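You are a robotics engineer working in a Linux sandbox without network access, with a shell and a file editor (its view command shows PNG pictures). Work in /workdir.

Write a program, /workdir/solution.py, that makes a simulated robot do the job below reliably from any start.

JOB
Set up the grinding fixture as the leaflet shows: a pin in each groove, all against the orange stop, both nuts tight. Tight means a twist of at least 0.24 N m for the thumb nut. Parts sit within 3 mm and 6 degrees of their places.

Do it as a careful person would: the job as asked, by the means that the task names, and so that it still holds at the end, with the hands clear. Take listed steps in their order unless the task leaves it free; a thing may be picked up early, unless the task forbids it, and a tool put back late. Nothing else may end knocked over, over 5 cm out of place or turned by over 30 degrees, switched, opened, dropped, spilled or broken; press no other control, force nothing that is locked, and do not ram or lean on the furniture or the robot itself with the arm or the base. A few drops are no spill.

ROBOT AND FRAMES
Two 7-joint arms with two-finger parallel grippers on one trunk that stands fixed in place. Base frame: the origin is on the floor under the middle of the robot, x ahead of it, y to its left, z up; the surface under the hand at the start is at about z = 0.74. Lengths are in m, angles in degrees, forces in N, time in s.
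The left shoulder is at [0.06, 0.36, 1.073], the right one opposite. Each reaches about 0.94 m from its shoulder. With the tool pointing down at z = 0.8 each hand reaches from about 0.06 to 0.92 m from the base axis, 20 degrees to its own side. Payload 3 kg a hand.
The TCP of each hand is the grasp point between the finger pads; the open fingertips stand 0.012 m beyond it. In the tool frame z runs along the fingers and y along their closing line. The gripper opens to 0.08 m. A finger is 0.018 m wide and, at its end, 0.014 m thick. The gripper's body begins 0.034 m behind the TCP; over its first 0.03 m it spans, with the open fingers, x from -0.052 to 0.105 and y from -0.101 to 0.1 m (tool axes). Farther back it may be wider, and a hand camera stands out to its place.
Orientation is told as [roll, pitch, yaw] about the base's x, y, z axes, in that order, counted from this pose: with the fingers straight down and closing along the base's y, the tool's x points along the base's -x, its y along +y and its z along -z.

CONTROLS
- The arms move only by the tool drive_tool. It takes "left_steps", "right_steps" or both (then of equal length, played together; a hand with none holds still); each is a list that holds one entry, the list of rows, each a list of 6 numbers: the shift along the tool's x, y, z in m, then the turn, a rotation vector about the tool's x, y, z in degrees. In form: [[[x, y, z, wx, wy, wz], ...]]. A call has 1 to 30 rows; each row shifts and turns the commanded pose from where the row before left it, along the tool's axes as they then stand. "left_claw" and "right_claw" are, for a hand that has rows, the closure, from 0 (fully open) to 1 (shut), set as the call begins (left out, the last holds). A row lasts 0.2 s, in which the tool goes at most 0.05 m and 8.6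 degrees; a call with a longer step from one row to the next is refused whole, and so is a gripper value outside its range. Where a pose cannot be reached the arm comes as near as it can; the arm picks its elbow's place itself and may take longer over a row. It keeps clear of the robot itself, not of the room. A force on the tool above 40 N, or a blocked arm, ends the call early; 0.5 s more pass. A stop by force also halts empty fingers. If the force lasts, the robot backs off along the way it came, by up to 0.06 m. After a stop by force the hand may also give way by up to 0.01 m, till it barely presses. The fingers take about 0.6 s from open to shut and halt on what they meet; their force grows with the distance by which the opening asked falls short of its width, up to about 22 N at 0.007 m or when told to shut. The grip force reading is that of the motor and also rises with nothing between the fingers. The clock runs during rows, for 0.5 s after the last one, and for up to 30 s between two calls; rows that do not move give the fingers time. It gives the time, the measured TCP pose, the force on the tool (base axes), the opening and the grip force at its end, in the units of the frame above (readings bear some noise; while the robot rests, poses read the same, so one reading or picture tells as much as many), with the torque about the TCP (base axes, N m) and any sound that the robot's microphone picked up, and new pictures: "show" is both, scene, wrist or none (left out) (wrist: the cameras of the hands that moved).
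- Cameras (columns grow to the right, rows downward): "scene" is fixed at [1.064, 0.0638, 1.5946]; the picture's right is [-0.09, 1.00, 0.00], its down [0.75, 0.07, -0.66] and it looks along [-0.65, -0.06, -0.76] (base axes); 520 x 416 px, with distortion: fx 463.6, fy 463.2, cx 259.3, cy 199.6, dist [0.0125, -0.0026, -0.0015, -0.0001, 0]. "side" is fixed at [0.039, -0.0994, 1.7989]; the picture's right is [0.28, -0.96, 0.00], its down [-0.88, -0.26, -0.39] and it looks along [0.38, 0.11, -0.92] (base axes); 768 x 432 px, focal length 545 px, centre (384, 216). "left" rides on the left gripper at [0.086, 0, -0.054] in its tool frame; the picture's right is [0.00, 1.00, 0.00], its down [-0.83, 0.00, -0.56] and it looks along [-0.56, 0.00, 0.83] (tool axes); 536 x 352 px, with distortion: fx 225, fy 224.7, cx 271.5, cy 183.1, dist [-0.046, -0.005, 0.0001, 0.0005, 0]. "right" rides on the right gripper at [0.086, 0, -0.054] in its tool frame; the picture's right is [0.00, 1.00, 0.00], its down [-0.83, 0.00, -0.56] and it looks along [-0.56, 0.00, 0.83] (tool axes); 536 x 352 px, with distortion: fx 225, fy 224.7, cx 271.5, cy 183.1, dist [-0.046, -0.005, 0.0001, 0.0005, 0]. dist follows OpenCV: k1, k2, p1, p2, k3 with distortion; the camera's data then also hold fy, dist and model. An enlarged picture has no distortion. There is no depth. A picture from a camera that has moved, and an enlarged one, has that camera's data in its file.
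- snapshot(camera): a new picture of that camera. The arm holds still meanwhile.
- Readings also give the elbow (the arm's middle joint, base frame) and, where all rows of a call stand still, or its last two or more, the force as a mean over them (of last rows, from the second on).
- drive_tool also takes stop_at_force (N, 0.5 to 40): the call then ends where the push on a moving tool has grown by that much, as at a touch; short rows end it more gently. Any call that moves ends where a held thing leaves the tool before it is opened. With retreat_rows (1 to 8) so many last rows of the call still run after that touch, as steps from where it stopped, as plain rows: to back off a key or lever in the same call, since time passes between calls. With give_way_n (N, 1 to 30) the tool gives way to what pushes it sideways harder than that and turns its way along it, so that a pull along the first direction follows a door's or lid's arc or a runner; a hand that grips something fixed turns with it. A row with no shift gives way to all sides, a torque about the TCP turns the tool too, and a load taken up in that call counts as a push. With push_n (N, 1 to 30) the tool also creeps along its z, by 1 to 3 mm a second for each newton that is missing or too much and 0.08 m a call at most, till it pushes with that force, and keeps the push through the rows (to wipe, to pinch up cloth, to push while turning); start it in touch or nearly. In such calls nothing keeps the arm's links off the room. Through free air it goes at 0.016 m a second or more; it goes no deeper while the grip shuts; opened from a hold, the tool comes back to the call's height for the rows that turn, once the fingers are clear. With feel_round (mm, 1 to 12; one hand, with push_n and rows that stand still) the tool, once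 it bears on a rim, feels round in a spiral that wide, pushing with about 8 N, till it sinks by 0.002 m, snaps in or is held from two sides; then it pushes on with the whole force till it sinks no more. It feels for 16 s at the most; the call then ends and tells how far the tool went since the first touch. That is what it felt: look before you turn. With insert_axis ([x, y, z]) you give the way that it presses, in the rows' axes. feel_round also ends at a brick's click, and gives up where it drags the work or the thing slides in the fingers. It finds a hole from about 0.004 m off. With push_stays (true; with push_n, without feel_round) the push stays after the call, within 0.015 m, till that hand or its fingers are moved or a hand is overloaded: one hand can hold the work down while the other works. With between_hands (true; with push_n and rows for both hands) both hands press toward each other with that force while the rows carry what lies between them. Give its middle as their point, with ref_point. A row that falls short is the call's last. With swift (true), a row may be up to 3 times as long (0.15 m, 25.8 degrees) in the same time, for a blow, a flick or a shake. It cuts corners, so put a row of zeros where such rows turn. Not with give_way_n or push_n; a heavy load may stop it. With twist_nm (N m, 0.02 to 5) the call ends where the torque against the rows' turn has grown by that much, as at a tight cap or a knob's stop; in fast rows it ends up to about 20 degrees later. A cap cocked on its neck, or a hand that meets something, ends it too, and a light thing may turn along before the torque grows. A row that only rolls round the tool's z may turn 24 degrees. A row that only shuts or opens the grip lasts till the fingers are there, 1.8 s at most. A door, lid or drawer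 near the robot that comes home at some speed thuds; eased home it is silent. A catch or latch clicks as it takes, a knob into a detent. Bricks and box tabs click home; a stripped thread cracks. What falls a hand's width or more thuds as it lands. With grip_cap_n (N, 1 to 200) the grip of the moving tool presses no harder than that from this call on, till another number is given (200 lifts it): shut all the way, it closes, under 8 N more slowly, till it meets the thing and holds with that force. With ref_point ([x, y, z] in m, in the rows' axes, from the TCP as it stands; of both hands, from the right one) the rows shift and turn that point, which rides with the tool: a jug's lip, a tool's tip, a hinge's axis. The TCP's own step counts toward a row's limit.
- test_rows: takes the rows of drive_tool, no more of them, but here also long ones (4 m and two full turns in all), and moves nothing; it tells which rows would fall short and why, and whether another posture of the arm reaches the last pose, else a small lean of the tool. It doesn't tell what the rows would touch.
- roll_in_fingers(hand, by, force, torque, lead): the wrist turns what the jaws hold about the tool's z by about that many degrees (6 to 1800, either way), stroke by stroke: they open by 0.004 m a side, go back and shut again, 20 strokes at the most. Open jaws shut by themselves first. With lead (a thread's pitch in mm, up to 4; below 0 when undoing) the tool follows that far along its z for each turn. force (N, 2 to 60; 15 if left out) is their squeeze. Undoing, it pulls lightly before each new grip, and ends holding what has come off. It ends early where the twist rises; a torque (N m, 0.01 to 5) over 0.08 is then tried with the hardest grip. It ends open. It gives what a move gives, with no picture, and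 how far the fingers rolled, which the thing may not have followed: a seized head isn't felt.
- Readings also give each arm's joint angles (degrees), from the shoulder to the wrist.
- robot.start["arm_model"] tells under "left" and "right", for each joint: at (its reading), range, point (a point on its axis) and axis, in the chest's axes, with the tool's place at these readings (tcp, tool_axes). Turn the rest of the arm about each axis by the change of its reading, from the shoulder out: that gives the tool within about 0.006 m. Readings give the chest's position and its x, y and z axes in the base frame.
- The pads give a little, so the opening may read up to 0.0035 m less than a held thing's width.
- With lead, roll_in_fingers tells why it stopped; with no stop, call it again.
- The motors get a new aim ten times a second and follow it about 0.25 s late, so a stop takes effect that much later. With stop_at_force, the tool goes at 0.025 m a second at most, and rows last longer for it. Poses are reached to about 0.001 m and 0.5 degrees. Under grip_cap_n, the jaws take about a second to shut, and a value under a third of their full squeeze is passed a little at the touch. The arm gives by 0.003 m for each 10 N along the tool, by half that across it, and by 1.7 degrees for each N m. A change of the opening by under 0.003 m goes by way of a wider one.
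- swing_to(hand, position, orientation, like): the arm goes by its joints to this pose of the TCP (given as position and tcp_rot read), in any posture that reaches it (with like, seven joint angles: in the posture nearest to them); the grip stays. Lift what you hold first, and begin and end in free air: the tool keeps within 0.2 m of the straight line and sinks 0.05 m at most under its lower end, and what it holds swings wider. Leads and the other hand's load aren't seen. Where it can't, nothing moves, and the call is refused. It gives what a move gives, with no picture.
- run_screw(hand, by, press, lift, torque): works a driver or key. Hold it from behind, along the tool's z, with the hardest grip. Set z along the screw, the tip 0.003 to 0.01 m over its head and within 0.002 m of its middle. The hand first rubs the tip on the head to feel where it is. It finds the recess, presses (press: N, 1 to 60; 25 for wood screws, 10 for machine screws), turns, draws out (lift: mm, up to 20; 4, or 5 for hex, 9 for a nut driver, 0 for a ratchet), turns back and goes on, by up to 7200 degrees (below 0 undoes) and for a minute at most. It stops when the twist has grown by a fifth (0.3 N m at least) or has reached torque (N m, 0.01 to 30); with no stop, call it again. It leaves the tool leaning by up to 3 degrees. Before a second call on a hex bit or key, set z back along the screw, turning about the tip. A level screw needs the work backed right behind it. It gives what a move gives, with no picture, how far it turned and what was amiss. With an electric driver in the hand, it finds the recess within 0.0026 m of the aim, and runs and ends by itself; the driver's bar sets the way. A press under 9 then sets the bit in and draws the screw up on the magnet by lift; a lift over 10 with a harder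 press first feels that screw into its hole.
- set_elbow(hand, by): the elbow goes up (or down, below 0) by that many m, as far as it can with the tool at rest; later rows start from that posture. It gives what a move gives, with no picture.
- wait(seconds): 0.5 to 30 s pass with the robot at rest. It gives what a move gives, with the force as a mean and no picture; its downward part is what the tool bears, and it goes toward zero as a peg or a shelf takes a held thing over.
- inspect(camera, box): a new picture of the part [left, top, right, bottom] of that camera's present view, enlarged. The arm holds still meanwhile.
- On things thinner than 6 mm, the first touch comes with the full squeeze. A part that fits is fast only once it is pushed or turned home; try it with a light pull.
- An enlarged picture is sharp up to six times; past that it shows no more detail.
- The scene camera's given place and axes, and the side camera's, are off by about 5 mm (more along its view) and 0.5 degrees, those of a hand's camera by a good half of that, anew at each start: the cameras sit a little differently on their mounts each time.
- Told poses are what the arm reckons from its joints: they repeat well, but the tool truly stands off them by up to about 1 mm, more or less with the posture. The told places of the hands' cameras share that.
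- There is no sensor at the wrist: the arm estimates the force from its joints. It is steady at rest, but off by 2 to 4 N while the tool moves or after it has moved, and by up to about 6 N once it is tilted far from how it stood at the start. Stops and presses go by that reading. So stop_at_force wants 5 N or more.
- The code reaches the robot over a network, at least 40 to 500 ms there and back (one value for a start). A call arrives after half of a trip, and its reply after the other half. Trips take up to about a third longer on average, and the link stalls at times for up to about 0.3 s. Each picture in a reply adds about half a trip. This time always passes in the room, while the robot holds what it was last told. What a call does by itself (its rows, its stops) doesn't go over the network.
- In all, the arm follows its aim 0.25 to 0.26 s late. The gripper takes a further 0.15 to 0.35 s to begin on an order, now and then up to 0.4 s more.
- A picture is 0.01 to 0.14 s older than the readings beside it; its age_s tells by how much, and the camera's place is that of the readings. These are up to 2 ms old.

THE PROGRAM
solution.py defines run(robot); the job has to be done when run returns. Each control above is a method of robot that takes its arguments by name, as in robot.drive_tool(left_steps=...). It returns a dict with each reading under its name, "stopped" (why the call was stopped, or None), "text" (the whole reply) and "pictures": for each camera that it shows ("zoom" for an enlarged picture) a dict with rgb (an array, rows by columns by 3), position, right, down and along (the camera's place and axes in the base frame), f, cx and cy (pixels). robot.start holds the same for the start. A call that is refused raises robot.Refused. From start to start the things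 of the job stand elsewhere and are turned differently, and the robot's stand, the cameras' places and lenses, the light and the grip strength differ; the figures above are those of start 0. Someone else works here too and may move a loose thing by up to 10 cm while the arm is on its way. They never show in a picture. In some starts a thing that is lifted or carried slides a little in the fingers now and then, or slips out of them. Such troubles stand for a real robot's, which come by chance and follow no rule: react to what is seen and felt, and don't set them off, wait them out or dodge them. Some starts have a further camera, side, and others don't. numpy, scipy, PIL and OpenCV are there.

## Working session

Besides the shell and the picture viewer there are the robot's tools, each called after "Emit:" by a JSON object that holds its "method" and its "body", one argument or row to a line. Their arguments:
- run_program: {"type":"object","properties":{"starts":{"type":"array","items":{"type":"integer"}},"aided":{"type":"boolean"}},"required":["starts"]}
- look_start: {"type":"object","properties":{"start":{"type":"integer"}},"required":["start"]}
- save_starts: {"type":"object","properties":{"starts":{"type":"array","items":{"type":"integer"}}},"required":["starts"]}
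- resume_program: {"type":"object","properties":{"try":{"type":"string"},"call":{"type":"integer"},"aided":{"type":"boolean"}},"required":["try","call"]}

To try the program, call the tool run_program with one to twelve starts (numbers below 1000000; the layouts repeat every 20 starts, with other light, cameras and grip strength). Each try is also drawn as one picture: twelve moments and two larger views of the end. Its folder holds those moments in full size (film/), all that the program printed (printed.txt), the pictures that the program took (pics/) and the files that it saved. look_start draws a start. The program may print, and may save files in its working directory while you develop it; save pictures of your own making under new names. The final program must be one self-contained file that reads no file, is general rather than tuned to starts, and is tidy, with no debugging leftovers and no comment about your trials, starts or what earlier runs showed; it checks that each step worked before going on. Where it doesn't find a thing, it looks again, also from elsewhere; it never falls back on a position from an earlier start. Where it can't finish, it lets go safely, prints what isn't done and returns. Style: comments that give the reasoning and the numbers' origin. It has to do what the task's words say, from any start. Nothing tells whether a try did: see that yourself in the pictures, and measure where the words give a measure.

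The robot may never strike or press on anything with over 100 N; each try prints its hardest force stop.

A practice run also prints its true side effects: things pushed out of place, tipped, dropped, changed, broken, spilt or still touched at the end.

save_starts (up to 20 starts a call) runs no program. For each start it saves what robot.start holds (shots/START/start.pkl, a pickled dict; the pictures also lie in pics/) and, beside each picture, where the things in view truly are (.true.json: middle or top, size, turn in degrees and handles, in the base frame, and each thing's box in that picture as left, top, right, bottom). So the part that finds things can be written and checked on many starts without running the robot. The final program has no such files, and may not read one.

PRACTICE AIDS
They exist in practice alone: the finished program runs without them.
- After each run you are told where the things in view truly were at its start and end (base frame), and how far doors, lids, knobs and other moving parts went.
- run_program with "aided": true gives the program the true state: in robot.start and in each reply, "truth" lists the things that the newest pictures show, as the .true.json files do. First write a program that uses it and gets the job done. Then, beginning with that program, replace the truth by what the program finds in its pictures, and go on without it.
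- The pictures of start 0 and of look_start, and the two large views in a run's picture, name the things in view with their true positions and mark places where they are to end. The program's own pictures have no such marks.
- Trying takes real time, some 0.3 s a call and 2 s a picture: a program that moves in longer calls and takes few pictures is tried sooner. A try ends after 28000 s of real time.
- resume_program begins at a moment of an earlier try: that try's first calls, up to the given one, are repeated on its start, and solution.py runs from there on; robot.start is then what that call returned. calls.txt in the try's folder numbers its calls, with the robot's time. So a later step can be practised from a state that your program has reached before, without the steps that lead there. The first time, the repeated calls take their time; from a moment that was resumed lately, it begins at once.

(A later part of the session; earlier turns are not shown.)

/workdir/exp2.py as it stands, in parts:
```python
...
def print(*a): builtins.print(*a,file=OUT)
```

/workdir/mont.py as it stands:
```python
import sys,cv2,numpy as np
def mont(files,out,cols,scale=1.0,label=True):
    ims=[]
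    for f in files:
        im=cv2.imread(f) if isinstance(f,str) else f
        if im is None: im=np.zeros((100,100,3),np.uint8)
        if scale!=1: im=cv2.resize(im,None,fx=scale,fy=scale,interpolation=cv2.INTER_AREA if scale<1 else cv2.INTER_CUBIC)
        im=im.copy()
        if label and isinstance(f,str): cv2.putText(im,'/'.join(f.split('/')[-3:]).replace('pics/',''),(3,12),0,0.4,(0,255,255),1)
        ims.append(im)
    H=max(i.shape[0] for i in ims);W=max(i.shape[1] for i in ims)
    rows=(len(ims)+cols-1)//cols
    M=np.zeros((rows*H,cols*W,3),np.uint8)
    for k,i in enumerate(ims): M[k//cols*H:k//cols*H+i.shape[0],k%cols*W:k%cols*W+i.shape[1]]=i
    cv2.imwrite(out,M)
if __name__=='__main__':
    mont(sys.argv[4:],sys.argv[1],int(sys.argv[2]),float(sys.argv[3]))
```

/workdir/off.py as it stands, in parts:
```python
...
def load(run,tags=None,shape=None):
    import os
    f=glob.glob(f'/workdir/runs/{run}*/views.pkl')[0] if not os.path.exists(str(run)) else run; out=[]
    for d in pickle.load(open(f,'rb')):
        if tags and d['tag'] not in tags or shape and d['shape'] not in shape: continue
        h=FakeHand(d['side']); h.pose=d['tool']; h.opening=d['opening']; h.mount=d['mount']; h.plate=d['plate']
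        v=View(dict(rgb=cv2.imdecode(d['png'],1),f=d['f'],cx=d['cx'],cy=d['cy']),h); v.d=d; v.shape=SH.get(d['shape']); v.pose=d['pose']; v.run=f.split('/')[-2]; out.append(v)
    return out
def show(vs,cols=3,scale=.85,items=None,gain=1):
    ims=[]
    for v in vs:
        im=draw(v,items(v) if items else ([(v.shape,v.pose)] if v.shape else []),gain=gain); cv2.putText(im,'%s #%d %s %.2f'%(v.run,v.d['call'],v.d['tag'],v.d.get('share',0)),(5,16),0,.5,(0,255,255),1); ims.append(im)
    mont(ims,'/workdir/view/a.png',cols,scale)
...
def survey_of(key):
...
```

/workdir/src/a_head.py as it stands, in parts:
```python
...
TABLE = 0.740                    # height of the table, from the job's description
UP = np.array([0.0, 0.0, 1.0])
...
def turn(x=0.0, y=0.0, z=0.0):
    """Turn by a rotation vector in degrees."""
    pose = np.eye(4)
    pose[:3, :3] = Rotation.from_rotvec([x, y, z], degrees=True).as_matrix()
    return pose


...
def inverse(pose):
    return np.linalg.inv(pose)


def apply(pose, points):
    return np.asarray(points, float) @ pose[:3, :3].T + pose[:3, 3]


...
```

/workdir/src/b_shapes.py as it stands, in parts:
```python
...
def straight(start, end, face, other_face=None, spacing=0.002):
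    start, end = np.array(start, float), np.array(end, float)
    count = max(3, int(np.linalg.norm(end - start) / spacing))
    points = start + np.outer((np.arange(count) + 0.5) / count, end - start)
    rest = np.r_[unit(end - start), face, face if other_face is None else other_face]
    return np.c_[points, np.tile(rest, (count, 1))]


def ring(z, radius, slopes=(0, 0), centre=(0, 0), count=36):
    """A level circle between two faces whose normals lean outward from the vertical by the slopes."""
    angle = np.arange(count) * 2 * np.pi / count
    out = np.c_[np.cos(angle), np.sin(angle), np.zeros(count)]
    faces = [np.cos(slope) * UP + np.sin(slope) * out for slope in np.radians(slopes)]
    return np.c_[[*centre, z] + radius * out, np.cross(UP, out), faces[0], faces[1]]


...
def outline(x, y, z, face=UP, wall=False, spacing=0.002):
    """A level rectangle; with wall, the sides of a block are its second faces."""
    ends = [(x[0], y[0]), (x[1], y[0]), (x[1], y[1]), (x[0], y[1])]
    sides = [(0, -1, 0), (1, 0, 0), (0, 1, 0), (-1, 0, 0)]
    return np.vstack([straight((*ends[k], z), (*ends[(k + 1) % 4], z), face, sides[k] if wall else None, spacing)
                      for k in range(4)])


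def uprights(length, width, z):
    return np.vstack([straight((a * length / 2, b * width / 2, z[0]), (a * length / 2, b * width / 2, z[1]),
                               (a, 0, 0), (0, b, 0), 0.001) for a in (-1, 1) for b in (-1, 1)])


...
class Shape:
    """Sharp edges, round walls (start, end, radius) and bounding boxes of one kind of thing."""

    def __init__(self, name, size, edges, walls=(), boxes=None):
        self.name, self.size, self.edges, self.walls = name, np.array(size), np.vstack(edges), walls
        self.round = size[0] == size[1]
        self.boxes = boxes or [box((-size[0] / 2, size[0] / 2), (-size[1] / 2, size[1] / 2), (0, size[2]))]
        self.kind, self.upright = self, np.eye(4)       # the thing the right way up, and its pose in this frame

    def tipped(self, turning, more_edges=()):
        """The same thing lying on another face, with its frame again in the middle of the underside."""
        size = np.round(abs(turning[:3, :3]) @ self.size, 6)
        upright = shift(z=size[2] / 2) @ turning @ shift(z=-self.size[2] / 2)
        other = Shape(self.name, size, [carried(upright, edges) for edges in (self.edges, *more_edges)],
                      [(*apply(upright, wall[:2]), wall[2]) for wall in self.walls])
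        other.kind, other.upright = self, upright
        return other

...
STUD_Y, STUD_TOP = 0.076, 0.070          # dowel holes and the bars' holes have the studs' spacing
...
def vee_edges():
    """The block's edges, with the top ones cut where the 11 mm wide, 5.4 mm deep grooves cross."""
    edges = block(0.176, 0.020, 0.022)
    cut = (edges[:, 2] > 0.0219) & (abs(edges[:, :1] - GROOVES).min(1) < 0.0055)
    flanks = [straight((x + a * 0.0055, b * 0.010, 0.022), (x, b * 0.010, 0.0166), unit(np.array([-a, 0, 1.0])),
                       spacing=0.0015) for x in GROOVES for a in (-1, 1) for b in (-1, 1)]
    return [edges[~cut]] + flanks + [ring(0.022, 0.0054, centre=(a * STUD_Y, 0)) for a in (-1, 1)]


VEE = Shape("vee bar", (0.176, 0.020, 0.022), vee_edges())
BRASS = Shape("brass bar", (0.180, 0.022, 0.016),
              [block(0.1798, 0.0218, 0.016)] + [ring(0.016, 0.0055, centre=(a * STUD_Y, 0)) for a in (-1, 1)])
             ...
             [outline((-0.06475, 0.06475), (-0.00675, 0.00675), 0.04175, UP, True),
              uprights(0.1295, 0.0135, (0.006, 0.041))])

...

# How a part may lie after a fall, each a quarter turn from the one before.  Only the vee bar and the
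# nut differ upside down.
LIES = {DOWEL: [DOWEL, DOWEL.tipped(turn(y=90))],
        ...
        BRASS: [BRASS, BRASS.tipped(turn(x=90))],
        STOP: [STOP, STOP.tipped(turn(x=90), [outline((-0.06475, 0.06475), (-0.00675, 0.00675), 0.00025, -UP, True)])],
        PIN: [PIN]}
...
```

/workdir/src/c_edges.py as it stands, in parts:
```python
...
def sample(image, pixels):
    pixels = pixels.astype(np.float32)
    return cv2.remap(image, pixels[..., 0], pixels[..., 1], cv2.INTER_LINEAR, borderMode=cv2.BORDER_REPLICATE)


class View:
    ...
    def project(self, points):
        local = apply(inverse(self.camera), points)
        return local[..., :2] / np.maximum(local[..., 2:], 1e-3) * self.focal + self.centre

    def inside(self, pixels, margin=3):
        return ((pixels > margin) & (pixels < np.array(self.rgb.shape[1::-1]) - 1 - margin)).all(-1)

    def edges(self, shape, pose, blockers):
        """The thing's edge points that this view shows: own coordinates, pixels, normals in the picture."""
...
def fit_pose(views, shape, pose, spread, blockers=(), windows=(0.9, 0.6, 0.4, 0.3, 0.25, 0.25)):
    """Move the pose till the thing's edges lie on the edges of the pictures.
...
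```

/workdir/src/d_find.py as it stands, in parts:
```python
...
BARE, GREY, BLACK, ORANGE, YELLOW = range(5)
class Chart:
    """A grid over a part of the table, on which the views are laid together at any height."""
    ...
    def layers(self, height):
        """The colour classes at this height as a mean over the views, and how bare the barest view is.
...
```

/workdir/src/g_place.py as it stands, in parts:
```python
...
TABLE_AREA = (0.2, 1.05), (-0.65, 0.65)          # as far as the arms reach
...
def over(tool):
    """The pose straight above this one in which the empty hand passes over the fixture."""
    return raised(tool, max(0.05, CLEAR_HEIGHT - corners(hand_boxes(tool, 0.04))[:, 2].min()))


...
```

```bash
cd /workdir && cat src/i_job.py src/z_dev.py off.py
```

```text
# ---------------------------------------------------------------------------------------------
# Handling parts
# ---------------------------------------------------------------------------------------------

SEEN = 0.3               # a part that is there shows over 0.4 of its edges, bare table under 0.2


def level(pose):
    return flat(*pose[:3, 3], heading(pose))


class Handling(Workplace):
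    def take(self, hand, part, pose, grip):
        """Shut the fingers, which are round the part."""
        shape = part.shape
        hand.set_fingers(0)
        if not hand.holds(shape):
            hand.set_fingers(shape.size[1] + 2 * PLAY)
            part.lose(pose)
            raise Trouble("the fingers missed the %s" % shape.name)
        # The pads have brought the part to their middle and, if it is long, into line.
        held = inverse(hand.pose) @ pose
        middle = apply(held, grip[:3, 3])
        hand.held = shift(y=-middle[1]) @ held if shape.round else shift(middle[0], 0, middle[2]) @ inverse(grip)
        hand.part, part.pose = part, None

    def pick(self, part, plan):
        """Measure the part from above and from near by, and take it."""
        hand, shape, pose = plan.hand, part.shape, plan.pick
        others, turning, views = self.blockers(part), 0 if shape.round else 3, []

        def measure(margin, reach):
            views.append(hand.look_at(shape, pose, margin))
            start, _ = search_pose(views[-1], shape, pose, reach, others)
            spread = (0.002, 0.002, 0.0003 if pose[2, 3] < TABLE + 0.002 else 0.0007, 0, 0, turning)
            fitted, _ = fit_pose(views, shape, start, spread, others)
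            share = fit_pose(views[-1:], shape, fitted, spread, others, windows=(0.4, 0.3))[1]
            keep('pick', views[-1:], shape.kind, fitted @ shape.upright, share=share)  # DEV
            dev('LOOK%d' % len(views), shape.name, share, delta(pose, fitted))  # DEV
            if share < SEEN:
                part.lose(pose)
                raise Trouble("the %s is not where it was" % shape.name)
            return fitted

        dev('PLAN', shape.name, hand.side, plan.cost, plan.grip[:3, 3] * 1e3, 'lean', np.degrees(np.arcsin(-plan.grip[0, 2])), 'at', pose[:3, 3] * 1e3)  # DEV
        self.travel(hand, over(pose @ plan.grip), shape.size[1] + 2 * PLAY)
        pose = measure(0.012, (0.001, 0.002, 0, 0, 0, 1) if shape is PIN else (0.007, 0.007, 0, 0, 0, turning))
        if hand.move(raised(pose @ plan.grip, 0.028)):
            raise Trouble("the hand met something above the %s" % shape.name)
        part.pose = pose = measure(0.004, (0,) * 6)
        if hand.move(pose @ plan.grip, step=0.01, stop_at_force=10):
            part.lose(pose)
            raise Trouble("the hand met something at the %s" % shape.name)
        self.take(hand, part, pose, plan.grip)

    def still_in_grip(self, hand):
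        """Measure the part's pose in the fingers; False if it has slid too far for that."""
        shape, expected = hand.part.shape, hand.pose @ hand.held
        view = hand.look_at(shape, expected, 0.006)
        pose, share = fit_pose([view], shape, expected, (0.0005, 0.001, 0.0005, 0.5, 1, 0 if shape.round else 2),
                               windows=(1, 0.7, 0.5, 0.4, 0.4))
        keep('held', [view], shape, pose, share=share, prior=expected)  # DEV
        dev('HELD', shape.name, share, delta(expected, pose))  # DEV
        if share < 0.4 or np.linalg.norm(pose[:3, 3] - expected[:3, 3]) > 0.002:
            return False
        hand.held = inverse(hand.pose) @ pose
        return True

    def let_go(self, hand):
        part, hand.part = hand.part, None
        part.pose = hand.pose @ hand.held
        hand.set_fingers(part.shape.size[1] + 2 * PLAY)

    def free_places(self, shape, near):
        """Poses on the bare table with room for the fingers all round, the handiest first."""
        relief, hull = Relief(self.obstacles(), 0.028), surface(shape.boxes)
        spots = itertools.product(np.arange(0.33, 0.80, 0.025), np.arange(-0.5, 0.51, 0.025))
        plate = self.fixed[PLATE][:2, 3]
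        for spot in sorted(spots, key=lambda xy: np.linalg.norm(xy - near[:2]) + 0.7 * np.linalg.norm(xy - plate)):
            for yaw in (0,) if shape.round else (0, 90, 45, 135):
                pose = flat(*spot, TABLE, yaw)
                points = apply(pose, hull)
                if relief.under(points).max() == TABLE and self.inland(points).min() > 0.025:
                    yield pose

    def put_down(self, hand, goal=None):
        """Set the held part on a free bit of table; with a goal, on one from where it can be fitted."""
        part, grip, obstacles = hand.part, inverse(hand.held), self.obstacles()
        shape = part.shape
        for place in self.free_places(shape, (hand.pose @ hand.held)[:3, 3]):
            turns = [place @ turn(z=yaw) for yaw in range(0, 360, 15 if shape.round else 180)]
            cost, place = easiest(hand, shape, turns, raised(grip, 0.008 if shape is PIN else 0.001), obstacles)
            if cost < 3 and (goal is None or plan_move(self.hands, shape, place, goal, obstacles).cost < 5):
                break
        else:
            raise Trouble("there is no room to put the %s down" % shape.name)
        dev('PUT', shape.name, place[:3, 3] * 1e3, heading(place))  # DEV
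        self.travel(hand, raised(place @ grip, 0.02))
        hand.move(raised(place @ grip, -0.004), step=0.003, stop_at_force=6)
        self.let_go(hand)
        part.pose = flat(*part.pose[:2, 3], TABLE, heading(part.pose))
        hand.move(over(hand.pose))

    def shift_aside(self, part, goal):
        """Bring a part that cannot be fitted from where it lies to a better place, or clear the way to it."""
        plan = plan_move(self.hands, part.shape, part.pose, None, self.obstacles(part))
        if plan.hand:
            self.pick(part, plan)
            return self.put_down(plan.hand, goal)
        loose = [each for each in self.parts if each is not part and each.boxes and not each.placed]
        for neighbour in sorted(loose, key=lambda each: clearance(each.boxes, part.boxes))[:3]:
            plan = plan_move(self.hands, neighbour.shape, neighbour.pose, None, self.obstacles(neighbour))
            if plan.hand and clearance(neighbour.boxes, part.boxes) < 0.03:
                self.pick(neighbour, plan)
                return self.put_down(plan.hand)
        part.lose(part.pose)
        raise Trouble("no hand can get at the %s" % part.shape.name)

    def turn_over(self, part, goal):
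        raise Trouble("the %s lies on its side" % part.shape.name)


# ---------------------------------------------------------------------------------------------
# The job
# ---------------------------------------------------------------------------------------------

HOLE_DEPTH = 0.012                               # of the dowel holes and of the slot
PIN_BED = 0.0179                                 # height of a pin's underside in its grooves
BRASS_BED = PIN_BED + 2 * PIN_RADIUS
COLLAR_BED = BRASS_BED + BRASS.size[2]
NUT_BED = COLLAR_BED + COLLAR.size[2]
PIN_SHORT = 0.022        # a pin is laid this far short of the stop, so that the fingers miss the other pins
THREAD = 0.0015                                  # pitch of the M10 studs
STROKE = 280                                     # the turn that the wrist makes at one grip
NUT_OPENING = 0.046
ATTEMPTS = 10                                    # moves allowed for one part


class Job(Handling):
    def insert(self, hand, goal, entry):
        """Lower the held part into the goal; entry is how high above that it first engages."""
        shape = hand.part.shape
        seat = goal @ inverse(hand.held)
        for height in (0.007, 0.002):    # the second step takes up what the first one missed
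            hand.move(raised(seat, entry + height))
        dev('ABOVE', delta(raised(goal, entry + height), hand.pose @ hand.held))  # DEV
        # A nut only slides on as far as the first turn of the thread.
        allowed = entry - 0.0028 if shape is NUT else 0.0015

        def seated():
            dev('SEAT', shape.name, delta(goal, hand.pose @ hand.held))  # DEV
            return hand.pose[2, 3] - seat[2, 3] < allowed

        if shape is PIN:
            hand.move(seat, step=0.002, stop_at_force=8)
            return seated()
        for force in (8, 18):
            hand.move(raised(seat, -0.004), step=0.002, stop_at_force=force)
            if seated():
                return True
        hand.call([STILL] * 3, push_n=15, feel_round=2, insert_axis=(-UP @ hand.pose[:3, :3]).tolist())
        if not seated() and hand.pose[2, 3] - seat[2, 3] < entry - 0.003:
            hand.move(raised(shift(*(hand.pose - seat)[:2, 3]) @ seat, -0.004), step=0.002, stop_at_force=12)
        return seated()

    def sits(self, hand, part, goal, slack=0.001):
        """Look whether the part, let go of, lies in the goal; slack is how well its height is known."""
        shape, others = part.shape, self.blockers(part)
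        view = hand.look_at(shape, goal)
        pose, share = fit_pose([view], shape, goal, (0.001, 0.001, slack, 1, 1, 0 if shape.round else 2), others)
        keep('check', [view], shape, pose, share=share, prior=goal)  # DEV
        dev('CHECK', shape.name, share, delta(goal, pose))  # DEV
        part.pose = pose
        return share > SEEN and abs(corners(part.boxes) - corners(moved(goal, shape.boxes))).max() < 0.003

    def advance(self, part, goal, entry):
        """Make one move toward having the part in the goal."""
        if part.pose is None:
            seek(self, part)
        shape = part.shape
        if shape is not shape.kind:
            return self.turn_over(part, None)
        lay = goal @ shift(x=-PIN_SHORT) if shape is PIN else goal
        plan = plan_move(self.hands, shape, part.pose, lay, self.obstacles(part))
        if plan.hand is None or part.pose[2, 2] < 0.997:
            return self.shift_aside(part, lay)
        hand = plan.hand
        self.pick(part, plan)
        self.travel(hand, raised(plan.place @ inverse(hand.held), entry + 0.014))
        for _ in range(2):
            if not self.still_in_grip(hand):
                break
            if self.insert(hand, plan.place, entry):
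                return self.finish(hand, part, goal if shape is PIN else plan.place)
            hand.move(raised(plan.place @ inverse(hand.held), entry + 0.014), step=0.01)
        print("The %s does not go in as it is held; it is put down and taken anew." % shape.name)
        self.put_down(hand, lay)

    def finish(self, hand, part, goal):
        self.let_go(hand)
        if part.shape is NUT:
            return self.run_down(hand, part, goal)
        if part.shape is PIN:
            self.push_home(hand, part, goal)
        hand.move(over(hand.pose))
        if not self.sits(hand, part, goal):
            part.lose(goal)
            raise Trouble("the %s is not in its place" % part.shape.name)
        part.placed = True

    def fit(self, kind, spot, entry):
        """Put one of the loose parts of this kind in the spot, which is given in the plate's frame."""
        goal = self.fixed[PLATE] @ spot
        lay = goal @ shift(x=-PIN_SHORT) if kind is PIN else goal
        loose = [part for part in self.parts if part.shape.kind is kind and not part.placed]
        if not loose:
            loose = [Part(kind, None)]
            loose[0].lose(goal)
            self.parts += loose
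        part = min(loose, key=lambda each: np.inf if each.pose is None or each.shape is not kind else
                   min(99, plan_move(self.hands, kind, each.pose, lay, self.obstacles(each)).cost)
                   + np.linalg.norm(each.pose[:3, 3] - goal[:3, 3]))
        for _ in range(ATTEMPTS):
            try:
                self.advance(part, goal, entry)
            except Trouble as trouble:
                print("Trying again, since %s." % trouble)
                dev('TROUBLE', trouble)  # DEV
                self.free_hands()
            if part.placed:
                return part
        raise Trouble("a %s could not be fitted" % kind.name)

    def free_hands(self):
        for hand in self.hands:
            if hand.part:
                self.put_down(hand)

    # -- pins -----------------------------------------------------------------------------------

    def push_home(self, hand, pin, goal):
        """Push a laid pin along its grooves with the shut fingers till it touches the stop."""
        stop = next(part for part in self.parts if part.shape is STOP)
        way, tool = goal[:3, 0], hand.pose
        gap = self.gap(pin, stop)
        behind = shift(*way * ((apply(pin.pose, (-PIN_LENGTH / 2, 0, 0)) - tool[:3, 3]) @ way - 0.015)) @ tool
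        hand.move(behind)
        hand.set_fingers(0)
        hand.move(shift(*way * (gap + 0.0065)) @ behind, step=0.004, stop_at_force=8)
        dev('PUSH', gap * 1e3, delta(shift(*way * (gap + 0.0065)) @ behind, hand.pose))  # DEV
        hand.move(shift(*way * -0.006) @ hand.pose)

    def gap(self, pin, stop):
        tip = apply(inverse(stop.pose) @ pin.pose, (PIN_LENGTH / 2, 0, PIN_RADIUS))
        return abs(tip[1]) - STOP.size[1] / 2

    # -- nuts -----------------------------------------------------------------------------------

    def nut_tool(self, hand, nut):
        """The tool round the nut, wound back to 140 degrees before the middle of the wrist's range."""
        position = apply(nut.pose, (0, 0, GRIPS[NUT][0][0] + 0.012))
        return tool_pose(position, hand.wrist(tool_pose(position, 0))[2] - hand.sign * 45 + 140)

    def stroke(self, hand, nut, angle, pace, twist=None):
        """Grip the nut anew and turn it clockwise, by pace degrees a row; returns whether the twist ended that."""
        if hand.opening < NUT_OPENING - 0.002:
            hand.set_fingers(NUT_OPENING)
        hand.move(self.nut_tool(hand, nut))
        hand.set_fingers(0)
        if not hand.holds(NUT):
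            raise Trouble("the thumb nut is not between the fingers")
        count, before = int(np.ceil(angle / pace)), hand.yaw(hand.pose)
        stopped = hand.call([[0, 0, THREAD * angle / 360 / count, 0, 0, angle / count]] * count + [STILL] * 2,
                            **({"twist_nm": twist} if twist else {}))
        dev('TURN', angle, before - hand.yaw(hand.pose), hand.reading[hand.side + '_moment'], hand.reading[hand.side + '_finger_force'], bool(stopped))  # DEV
        return "torque" in (stopped or "")

    def run_down(self, hand, nut, seat):
        """Screw the nut down to its collar, but no farther: tightened alone it would tip the brass bar."""
        gap = nut.pose[2, 3] - seat[2, 3]
        nut.pose, nut.hand = raised(seat, gap), hand
        for _ in range(3):
            strokes = int(np.ceil((gap - 0.0004) / THREAD * 360 / STROKE))
            for _ in range(strokes):
                self.stroke(hand, nut, (gap - 0.0004) / THREAD * 360 / strokes, 20)
                nut.pose = raised(nut.pose, -(gap - 0.0004) / strokes)
            hand.set_fingers(0.07)
            hand.move(raised(hand.pose, 0.02))
            view = hand.look_at(NUT, nut.pose, 0.014)
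            pose, _ = search_pose(view, NUT, raised(seat, 0.005), (0, 0, 0.008, 0, 0, 0), pitch=0.0005)
            pose, share = fit_pose([view], NUT, pose, (0.0002, 0.0002, 0.001, 0, 0, 0))
            keep('nut', [view], NUT, pose, share=share, prior=seat)  # DEV
            dev('NUT', share, delta(seat, nut.pose), delta(seat, pose))  # DEV
            gap = pose[2, 3] - seat[2, 3]
            nut.pose = raised(seat, gap)
            if gap < 0.0016 and share > SEEN:
                nut.pose, nut.placed = seat, True
                return
        nut.lose(seat)
        raise Trouble("the thumb nut does not run down")

    def tighten(self, nut, fully):
        """Turn the nut till the twist rises; if fully, first as far as the pads can take it.

        The pads slip at 0.3 to 0.4 N m, which is over the 0.24 N m asked for and does the thread no harm.
        """
        hand = nut.hand
        self.travel(hand, raised(self.nut_tool(hand, nut), 0.03), NUT_OPENING)
        for _ in range(4):
            if fully:
                self.stroke(hand, nut, 100, 5)
            tight = self.stroke(hand, nut, 60 if fully else STROKE / 2, 5, 0.28)
            if tight:
                break
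        hand.set_fingers(NUT_OPENING)
        hand.move(over(hand.pose))
        if fully and not tight:
            raise Trouble("a thumb nut does not come tight")

    def assemble(self):
        self.find_everything()
        for x, y in itertools.product((VEE_X, -VEE_X), (-STUD_Y, STUD_Y)):
            self.fit(DOWEL, flat(x, y, -HOLE_DEPTH), HOLE_DEPTH)
        for x in (VEE_X, -VEE_X):
            self.fit(VEE, flat(x, 0, 0, 90), DOWEL.size[2] - HOLE_DEPTH)
        self.fit(STOP, flat(SLOT_X, 0, -HOLE_DEPTH, 90), HOLE_DEPTH)
        self.measure_rack()
        for y in GROOVES:
            self.fit(PIN, flat(SLOT_X - STOP.size[1] / 2 - PIN_LENGTH / 2, y, PIN_BED), 0.003)
        self.fit(BRASS, flat(0, 0, BRASS_BED, 90), STUD_TOP - BRASS_BED)
        for y in (-STUD_Y, STUD_Y):
            self.fit(COLLAR, flat(0, y, COLLAR_BED), STUD_TOP - COLLAR_BED)
        nuts = [self.fit(NUT, flat(0, y, NUT_BED), STUD_TOP - NUT_BED) for y in (-STUD_Y, STUD_Y)]
        dev('TIGHTEN at call', DEV_CALLS[0])  # DEV
        for fully, nut in itertools.product((False, True), reversed(nuts)):
            self.tighten(nut, fully)


def run(robot):
    job = Job(robot)
    try:
        job.assemble()
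    except Trouble as trouble:
        print("Not done:", trouble)
    job.free_hands()
    for hand in job.hands:
        job.park(hand)


# DEV-ONLY
import pickle, time, traceback
DEV_LOG, DEV_VIEWS = [], []
def fmt(v): return np.array2string(np.asarray(v, float), precision=2, suppress_small=True, max_line_width=300)
def dev(*a): DEV_LOG.append(' '.join(fmt(x) if isinstance(x, np.ndarray) else ('%.3f' % x if isinstance(x, float) else str(x)) for x in a))
DEV_CALLS = [0]
def trace(hand, options):
    r = hand.reading; s = hand.side
    dev('   #%d' % DEV_CALLS[0], 't%.0f' % r['time_s'], s[0], np.array(r[s + '_position']) * 1e3, r[s + '_tcp_rot'], 'F', r[s + '_contact_force'], 'w', r[s + '_grip_width'], 'J', np.round(r[s + '_joint angles']).astype(int).tolist(), 'E', np.round(np.array(r[s + '_elbow']) * 100).astype(int).tolist(), options, (r['stopped'] or '').replace('the commanded pose now lies on the row', '').replace("'s line, as far along as the tool got", ''), r.get('sound') or r.get('sounds') or '')
def delta(a, b):
    d = inverse(a) @ b
    return fmt(d[:3, 3] * 1e3) + fmt(rotation_vector(d))
def keep(tag, views, shape=None, pose=None, **more):
    for v in views:
        DEV_VIEWS.append(dict(tag=tag, png=cv2.imencode('.png', v.rgb.astype(np.uint8))[1], f=v.focal, cx=v.centre[0], cy=v.centre[1], side=v.hand.side, tool=v.tool, opening=v.opening, mount=v.hand.mount, plate=None, told=v.told, shape=shape and shape.name, pose=pose, call=DEV_CALLS[0], **more))
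class Counting:
    def __init__(s, robot): s.robot = robot; s.start = robot.start; s.Refused = robot.Refused
    def __getattr__(s, k):
        def f(**kw):
            DEV_CALLS[0] += 1
            r = getattr(s.robot, k)(**kw)
            for line in r['text'].split('\n'):
                if any(w in line.lower() for w in ('sound', 'heard', 'rolled', 'felt', 'short', 'slip')): dev('      TEXT', line[:300])
            return r
        return f
real_run = run
def run(robot):
    t0 = time.time()
    try: real_run(Counting(robot))
    except Exception: dev(traceback.format_exc()); print(traceback.format_exc()[-600:])
    finally:
        dev('real time', time.time() - t0, 'cpu', time.process_time())
        open('dev.txt', 'w').write('\n'.join(DEV_LOG) + '\n'); pickle.dump(DEV_VIEWS, open('views.pkl', 'wb'))
# offline helpers
import pickle,glob,numpy as np,cv2
src=''.join(open(f).read() for f in sorted(glob.glob('/workdir/src/[a-y]_*.py')))
exec(compile(src,'solution','exec'))
from mont import mont
A=np.radians(34.17)
MOUNT0=np.eye(4); MOUNT0[:3,:3]=np.array([[0,1,0],[-np.cos(A),0,-np.sin(A)],[-np.sin(A),0,np.cos(A)]]).T; MOUNT0[:3,3]=[0.0864,0,-0.0538]
class FakeHand:
    def __init__(s,side): s.side=side; s.mount=MOUNT0.copy(); s.opening=0.08; s.frame=np.eye(4)
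    told=property(lambda s:s.pose)
def old(n):
    d=pickle.load(open(f'/workdir/data/s{n}.pkl','rb')); H={k:FakeHand(k) for k in('left','right')}; V=[]
    for p in d['log']:
        h=H[p['side']]; h.pose=np.eye(4); h.pose[:3,:3]=p['R']; h.pose[:3,3]=p['p']; v=View(p,h); v.tag=p['tag']; V.append(v)
    return d,H,V
def draw(view,items,k=1,blockers=(),gain=1):
    im=cv2.resize(np.clip(view.rgb[...,::-1]*gain,0,255).astype(np.uint8),None,fx=k,fy=k,interpolation=cv2.INTER_CUBIC)
    for shape,pose in items:
        for u in view.edges(shape,pose,blockers)[1]:
            x,y=np.round((u+.5)*k-.5).astype(int); im[y,x]=(0,0,255)
            if k>1: im[y:y+2,x:x+2]=(0,0,255)
    return im
OLD=[0,3,6,7,9,11,12,13,15,17,18,25]
def old_cal(n):
    import os
    d,H,V=old(n); f=f'/workdir/data/cal{n}.pkl'
    if not os.path.exists(f):
        out={}
        for side in('right','left'):
            vs=[v for v in V if v.tag=='cal' and v.hand.side==side]; plate=flat(*d['C'][:2],PLATE_TOP)
            P=[fit_pose([v],PLATE,search_pose(v,PLATE,plate,[.014,.014,.008,0,0,2],pitch=.002),[.004,.004,.004,1,1,1],windows=(2,1.5,1,.7,.5,.4,.4))[0] for v in vs]
            out[side]=solve_mount(vs,P,H[side].mount,plate)[:2]
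        pickle.dump(out,open(f,'wb'))
    for side,(m,p) in pickle.load(open(f,'rb')).items(): H[side].mount=m; H[side].plate=p
    return d,H,V
NAMES={'steel dowel':DOWEL,'orange end stop':STOP,'pin blank':PIN,'grooved vee bar':VEE,'spacer collar':COLLAR,'brass clamp bar':BRASS}
np.set_printoptions(precision=2,suppress=True,linewidth=200)
SH={s.name:s for s in(PLATE,DOWEL,VEE,STOP,PIN,BRASS,COLLAR,NUT,RACK,HOLDER)}
def load(run,tags=None,shape=None):
    import os
    f=glob.glob(f'/workdir/runs/{run}*/views.pkl')[0] if not os.path.exists(str(run)) else run; out=[]
    for d in pickle.load(open(f,'rb')):
        if tags and d['tag'] not in tags or shape and d['shape'] not in shape: continue
        h=FakeHand(d['side']); h.pose=d['tool']; h.opening=d['opening']; h.mount=d['mount']; h.plate=d['plate']
        v=View(dict(rgb=cv2.imdecode(d['png'],1),f=d['f'],cx=d['cx'],cy=d['cy']),h); v.d=d; v.shape=SH.get(d['shape']); v.pose=d['pose']; v.run=f.split('/')[-2]; out.append(v)
    return out
def show(vs,cols=3,scale=.85,items=None,gain=1):
    ims=[]
    for v in vs:
        im=draw(v,items(v) if items else ([(v.shape,v.pose)] if v.shape else []),gain=gain); cv2.putText(im,'%s #%d %s %.2f'%(v.run,v.d['call'],v.d['tag'],v.d.get('share',0)),(5,16),0,.5,(0,255,255),1); ims.append(im)
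    mont(ims,'/workdir/view/a.png',cols,scale)
def things_of(v): return [(LIES.get(SH.get(n),[SH.get(n,LEAFLET)])[k],p) for n,k,p in v.d['things']]
def seek_items(v): return [(LIES[v.shape][v.d['lie']],v.pose)] if v.pose is not None else []
def dev(*a): pass
def keep(*a,**k): pass
def trace(*a): pass
def delta(a,b): return ''
def fmt(v): return ''
class FakeRobot:
    start=pickle.load(open('/workdir/shots/0/start.pkl','rb'))
def set_pose(h,pose,opening=0.08):
    h.reading=dict(h.reading); h.reading[h.side+'_position']=pose[:3,3].copy(); h.reading[h.side+'_tcp_rot']=Rotation.from_matrix((pose@DOWNWARD)[:3,:3]).as_euler('xyz',degrees=True); h.reading[h.side+'_grip_width']=opening
def survey_of(key):
    if isinstance(key,int):
        d,H,V=old_cal(key); return [v for v in V if v.tag=='survey'],H['right'].plate
    V=load(key,['survey'])[:12]; L=load(key,['pick','check'])
    for v in V:
        same=[w for w in L if w.hand.side==v.hand.side]
        if same: v.hand.mount=same[0].hand.mount
    import re
    m=re.search(r'CAL right \S+ \S+ \[(.*?)\] \[(.*?)\]',open(glob.glob(f'/workdir/runs/{key}*/dev.txt')[0]).read()); p=list(map(float,m[1].split()))
    return V,flat(p[0]/1e3,p[1]/1e3,PLATE_TOP,float(m[2].split()[2]))
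def job_of(key):
    V,plate=survey_of(key); j=Job(FakeRobot()); j.survey=lambda:V; j.calibrate=lambda h:flat(*plate[:2,3],PLATE_TOP,heading(plate)); j.find_everything(); return j
LAY={0:0,1:'014_start1',2:'020_start2',3:'020_start3',4:'010_start4',5:25,6:6,7:7,8:'020_start8',9:9,11:11,12:12,13:'020_start13',15:15,17:17,18:18,19:'020_start19'}
```

View /workdir/start0/pics/000_scene.png

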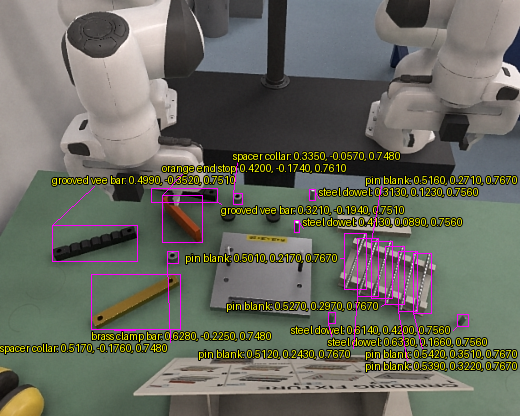

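```bash
cd /workdir && ls runs | tr '\n' ' ' && ls data shots && nproc && free -g | head -2
```

```text
002_start1 003_start2 004_start2 005_start1 006_start1 007_start1 008_start0 008_start11 008_start12 008_start13 008_start15 008_start17 008_start18 008_start25 008_start3 008_start6 008_start7 008_start9 009_start0 010_start1 010_start2 010_start3 010_start4 010_start5 010_start8 011_start4 012_start4 013_start0 014_start0 014_start1 015_start0 016_start1 017_start1 018_start1 019_start1 020_start0 020_start13 020_start19 020_start2 020_start3 020_start6 020_start8 021_start8 data:
cal0.pkl
cal11.pkl
cal12.pkl
cal13.pkl
cal15.pkl
cal17.pkl
cal18.pkl
cal25.pkl
cal3.pkl
cal6.pkl
cal7.pkl
cal9.pkl
s0.pkl
s11.pkl
s12.pkl
s13.pkl
s15.pkl
s17.pkl
s18.pkl
s25.pkl
s3.pkl
s6.pkl
s7.pkl
s9.pkl

shots:
0
1
10
11
12
13
14
15
16
17
18
19
2
3
4
5
6
7
8
9
2
               total        used        free      shared  buff/cache   available
Mem:               3           0           3           0           0           3
```

```bash
cd /workdir && cat > t11.py <<'E'
from off import *
ims=[]
for key in ['020_start3','020_start13']:
    V,plate=survey_of(key); ch=Chart(V,*TABLE_AREA,0.003)
    cl,barest,seen=ch.layers(0.028)
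    # rgb chart
    pts=np.dstack([ch.xy,np.full(ch.xy.shape[:2],TABLE+0.02)]); tot=0;W=0
    for v in V:
        local=apply(inverse(v.camera),pts); px=v.project(pts); shown=v.inside(px)&(local[...,2]>0.02)&(local[...,1]<0.23*local[...,2]); w=(shown*(np.linalg.norm(local,axis=2)/.3)**-8)[...,None]
        tot=tot+sample(v.rgb,px)*w; W=W+w
    ims.append((tot/(W+1e-12))[::-1,::-1,::-1].astype(np.uint8).copy())
    ims.append((np.dstack([cl[...,GREY],cl[...,BLACK],cl[...,BARE]])*255)[::-1,::-1].astype(np.uint8).copy())
mont(ims,'view/a.png',2,1.3)
E
python3 t11.py
```

```text
(no output)
```

View /workdir/view/a.png

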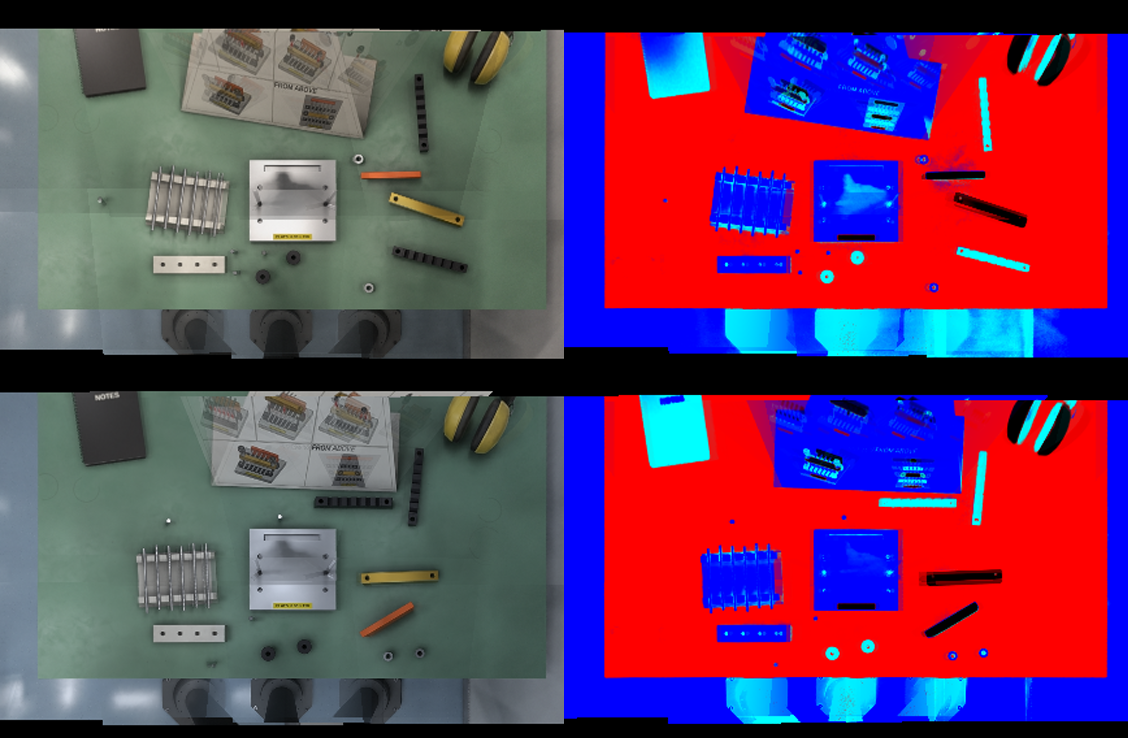

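```bash
cd /workdir && grep -h -E "real time" runs/020*/dev.txt; for r in 020_start0 020_start2 020_start19; do echo $r; tail -3 runs/$r/dev.txt | head -1 | cut -c1-60; done; grep -n -E "^(HELD|PUT|TROUBLE)" runs/020_start0/dev.txt | cut -c1-110 | head -30
```

```text
real time 1031.688 cpu 51.466
real time 368.761 cpu 70.140
real time 973.215 cpu 49.684
real time 1100.476 cpu 49.273
real time 381.857 cpu 52.614
real time 230.529 cpu 33.169
real time 224.973 cpu 33.751
020_start0
   #513 t1190 r [ 364.4 -398.5 1079.5] [0.4, -0.2, 7.0] F [-
020_start2
   #480 t1162 r [ 360.1 -409.5 1080.3] [0.2, 0.0, -0.2] F [0
020_start19
   #487 t1041 l [ 359.4  409.1 1080.9] [0.1, 0.0, 0.1] F [1.
54:HELD dowel 0.948 [0.05 0.31 0.15][ 0.02  0.17 -0.  ]
72:HELD dowel 0.944 [-0.18  0.06 -0.  ][-0.18  0.    0.  ]
89:HELD dowel 0.917 [0.2  0.09 0.2 ][-0.15  0.27 -0.  ]
106:HELD dowel 0.211 [-0.21  0.13 -0.09][ 0.06 -0.23 -0.  ]
107:PUT dowel [405. 100. 740.] -90.000
122:HELD dowel 0.961 [0.05 0.3  0.15][ 0.05  0.14 -0.  ]
140:HELD vee bar 0.841 [ 0.23  0.17 -0.36][ 0.02 -0.17 -0.09]
157:HELD vee bar 0.853 [ 0.03  0.2  -0.08][ 0.06  0.03 -0.08]
174:HELD stop 0.588 [ 0.82  0.21 -0.33][ 0.49 -0.26 -0.09]
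187:HELD stop 0.638 [ 0.69  0.19 -0.43][0.15 0.3  0.05]
200:PUT stop [ 680. -150.  740.] 90.000
213:HELD stop 0.799 [-0.24 -0.26  0.22][-0.47  0.62 -0.33]
240:HELD pin 0.930 [-0.03  0.15  0.02][-0.    0.21  0.08]
262:HELD pin 0.578 [-0.    0.19  0.06][-0.    0.27  0.19]
285:HELD pin 0.811 [-0.    0.04 -0.01][-0.    0.1   0.06]
310:HELD pin 0.642 [-0.01  0.03 -0.03][-0.    0.06 -0.04]
334:HELD pin 0.860 [-0.07  0.14 -0.01][-0.    0.05  0.1 ]
357:HELD pin 0.930 [-0.02  0.19  0.05][-0.    0.26  0.12]
383:HELD brass bar 0.849 [-0.03  0.09  0.55][ 0.01  0.21 -0.19]
400:HELD collar 0.810 [-0.13  0.25  0.49][-0.02 -0.68  0.  ]
418:HELD collar 0.852 [-0.07  0.29  0.58][ 0.01 -0.66  0.  ]
435:HELD thumb nut 0.661 [ 0.07  0.24 -0.08][-0.02  0.28  0.  ]
497:HELD thumb nut 0.615 [-0.03  0.02 -0.08][ 0.02 -0.42  0.  ]
```

```bash
cd /workdir && sed -n 174,199p runs/020_start0/dev.txt | sed -E 's/ J \[.*E \[[^]]*\]//' | cut -c1-190; python3 - <<'E'
from off import *
V=load('020_start0',['held'],['dowel','stop']); V=[V[3],V[4],V[5],V[6],V[7]]
show(V,3,.6)
E
```

```text
HELD stop 0.588 [ 0.82  0.21 -0.33][ 0.49 -0.26 -0.09]
   #159 t351 r [612.4  23.2 799.5] [-0.4, 0.3, 89.9] F [1.2, 2.8, -1.3] w 0.014 {}  
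   #160 t353 r [612.5  24.2 792.8] [-0.4, 0.3, 89.9] F [0.4, 2.2, -0.3] w 0.014 {}  
ABOVE [ 0.46  0.39 -0.88][ 0.09  0.04 -0.1 ]
   #161 t355 r [612.9  24.3 785.1] [-0.3, 0.0, 90.0] F [1.1, 1.2, -0.4] w 0.014 {'stop_at_force': 8} stopped in row 7 (right hand): the force on the tool changed by as much as was asked;  
SEAT stop [0.75 0.05 5.42][ 0.19 -0.26 -0.  ]
   #162 t357 r [612.9  24.4 785. ] [-0.5, 0.6, 90.0] F [-0.1, 0.5, 0.3] w 0.014 {'stop_at_force': 18} stopped in row 7 (right hand): the force on the tool changed by as much as was asked;  
SEAT stop [ 0.47 -0.08  5.31][-0.01  0.34 -0.  ]
   #163 t363 r [612.9  23.8 784.9] [-0.7, 0.5, 90.0] F [0.6, 0.0, 0.3] w 0.014 {'push_n': 15, 'feel_round': 2, 'insert_axis': [-0.010471784116245792, 0.008726057016895678, 0.999907094517466]
SEAT stop [-0.06 -0.2   5.22][-0.21  0.24  0.  ]
   #164 t365 r [613.1  23.9 784.9] [-0.7, 0.5, 90.0] F [0.4, -0.3, 0.4] w 0.014 {'stop_at_force': 12} stopped in row 5 (right hand): the force on the tool changed by as much as was asked;  
SEAT stop [ 0.04 -0.4   5.22][-0.21  0.24  0.  ]
   #165 t366 r [612.7  23.9 805.5] [-0.7, 0.5, 90.0] F [-0.7, 2.4, -2.0] w 0.014 {}  
HELD stop 0.638 [ 0.69  0.19 -0.43][0.15 0.3  0.05]
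   #167 t368 r [612.9  22.5 799.7] [-0.7, 0.0, 90.0] F [1.1, 0.7, -1.1] w 0.014 {}  
   #168 t370 r [613.   23.7 795.4] [-0.7, 0.2, 90.0] F [-0.2, 2.9, 2.0] w 0.014 {}  
ABOVE [ 0.71 -0.12  1.29][-0.06  0.24  0.05]
   #169 t372 r [612.7  23.7 784.9] [-0.7, -0.1, 90.1] F [0.5, 3.8, -1.0] w 0.014 {'stop_at_force': 8} stopped in row 7 (right hand): the force on the tool changed by as much as was asked;  
SEAT stop [0.9  0.19 4.8 ][-0.06 -0.06  0.15]
   #170 t374 r [613.1  23.7 784.7] [-0.6, 0.0, 90.0] F [-3.9, 3.5, 15.1] w 0.014 {'stop_at_force': 18}  
SEAT stop [ 0.84 -0.15  4.6 ][0.04 0.04 0.05]
   #171 t380 r [613.5  23.9 784.7] [-0.3, -0.1, 89.9] F [-0.8, 1.6, -0.5] w 0.014 {'push_n': 15, 'feel_round': 2, 'insert_axis': [0.0, 0.010471784116245792, 0.9999451693655121]} stopped in r
SEAT stop [ 1.1  -0.36  4.6 ][ 0.34 -0.06 -0.05]
   #172 t382 r [613.6  24.6 784.8] [-0.3, -0.1, 90.0] F [-0.8, 0.4, 2.0] w 0.014 {'stop_at_force': 12} stopped in row 5 (right hand): the force on the tool changed by as much as was asked;  
SEAT stop [ 1.8  -0.46  4.7 ][ 0.34 -0.06  0.05]
   #173 t383 r [612.2  23.  805.8] [-1.0, 0.3, 90.0] F [-0.4, 1.8, -1.7] w 0.014 {}  
```

View /workdir/view/a.png

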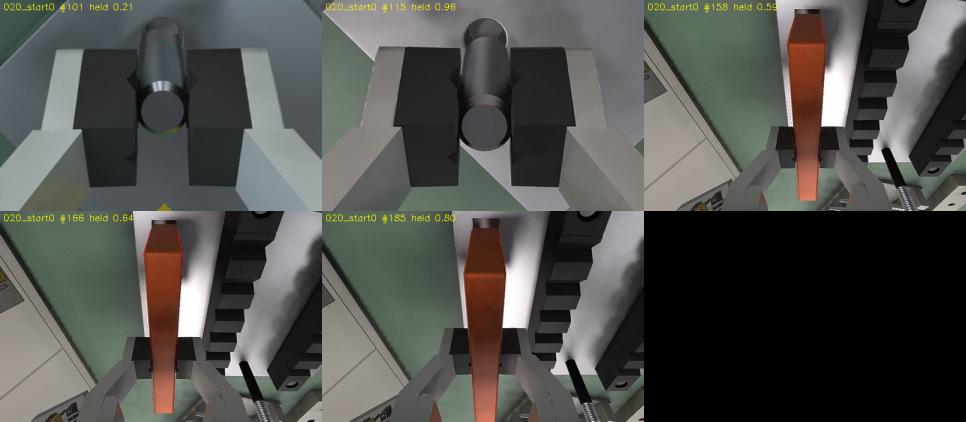

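```bash
cd /workdir && cp -r src src_v2 && python3 - <<'E'
import re
def sub(f,a,b,n=1):
    s=open('src/'+f).read(); assert s.count(a)>=1,(f,a); open('src/'+f,'w').write(s.replace(a,b) if n==0 else s.replace(a,b,n))
# ---- shapes
sub('b_shapes.py','''    """Sharp edges, round walls (start, end, radius) and bounding boxes of one kind of thing."""

    def __init__(self, name, size, edges, walls=(), boxes=None):
        self.name, self.size, self.edges, self.walls = name, np.array(size), np.vstack(edges), walls
''','''    """Sharp edges, round walls (start, end, radius) and bounding boxes of one kind of thing.

    The edges of the underside only count when the thing has fallen over.
    """

    def __init__(self, name, size, edges, walls=(), boxes=None, underside=()):
        self.name, self.size, self.edges, self.walls = name, np.array(size), np.vstack(edges), walls
        self.underside = underside
''')
sub('b_shapes.py','def tipped(self, turning, more_edges=()):','def tipped(self, turning):')
sub('b_shapes.py','(self.edges, *more_edges)','(self.edges, *self.underside)')
sub('b_shapes.py','''    return [edges[~cut]] + flanks + [ring(0.022, 0.0054, centre=(a * STUD_Y, 0)) for a in (-1, 1)]


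VEE = Shape("vee bar", (0.176, 0.020, 0.022), vee_edges())
''','''    rims = [straight((x + a * 0.0055, -0.010, 0.022), (x + a * 0.0055, 0.010, 0.022), UP, spacing=0.004)
            for x in GROOVES for a in (-1, 1)]
    return [edges[~cut]] + flanks + rims + [ring(0.022, 0.0054, centre=(a * STUD_Y, 0)) for a in (-1, 1)]


VEE = Shape("vee bar", (0.176, 0.020, 0.022), vee_edges(),
            underside=[ring(0, 0.0058, (180, 180), (a * STUD_Y, 0)) for a in (-1, 1)])
''')
sub('b_shapes.py','''              uprights(0.1295, 0.0135, (0.006, 0.041))])''','''              uprights(0.1295, 0.0135, (0.006, 0.041))],
             underside=[outline((-0.06475, 0.06475), (-0.00675, 0.00675), 0.00025, -UP, True)])''')
sub('b_shapes.py','''STOP.tipped(turn(x=90), [outline((-0.06475, 0.06475), (-0.00675, 0.00675), 0.00025, -UP, True)])],''','''STOP.tipped(turn(x=90))],''')
sub('b_shapes.py','''# How a part may lie after a fall, each a quarter turn from the one before.  Only the vee bar and the
# nut differ upside down.''','''# How a part may lie after a fall.  Only the vee bar and the nut differ upside down.''')
E
cat > t12.py <<'E'
from off import *
import time
# share of vee views with the new rims
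for r in ['020_start0','020_start2','020_start19','020_start6','020_start3']:
    V=load(r,['pick','held','check'],['vee bar'])
    print(r,' '.join('%.2f>%.2f'%(v.d['share'],fit_pose([v],VEE,v.pose,(.001,.001,.0005,.5,.5,1),windows=(.4,.3))[1]) for v in V))
for r in ['020_start6','020_start8']:
    V=load(r,['seek']); print(r,[(v.d['call'],v.d['radius'],v.d['lie'],round(v.d['share'],2)) for v in V[::3]])
V=load('020_start6',['seek'])[:3]+load('020_start8',['seek'])[:3]
show(V,3,.6,items=lambda v:[])
E
python3 t12.py
```

```text
020_start0 0.94>0.94 0.87>0.90 0.84>0.82 0.99>0.99 0.98>0.97 0.92>0.90 0.85>0.81 0.97>0.98
020_start2 0.94>0.93 0.91>0.90 0.78>0.75 0.90>0.86 0.93>0.92 0.85>0.90 0.58>0.49 0.72>0.62 0.89>0.79
020_start19 0.94>0.92 0.92>0.93 0.85>0.85 0.99>0.98 0.91>0.90 0.91>0.91 0.78>0.80 0.95>0.96
020_start6 0.91>0.92 0.82>0.82 0.72>0.67 0.95>0.89 0.88>0.87 0.17>0.14
020_start3 0.94>0.93 0.83>0.83 0.87>0.85 0.92>0.90 0.96>0.96 0.90>0.89 0.80>0.74 0.92>0.89
020_start6 [(136, 0.06, 2, np.float64(0.4))]
020_start8 [(127, 0.06, 2, np.float64(0.37))]
```

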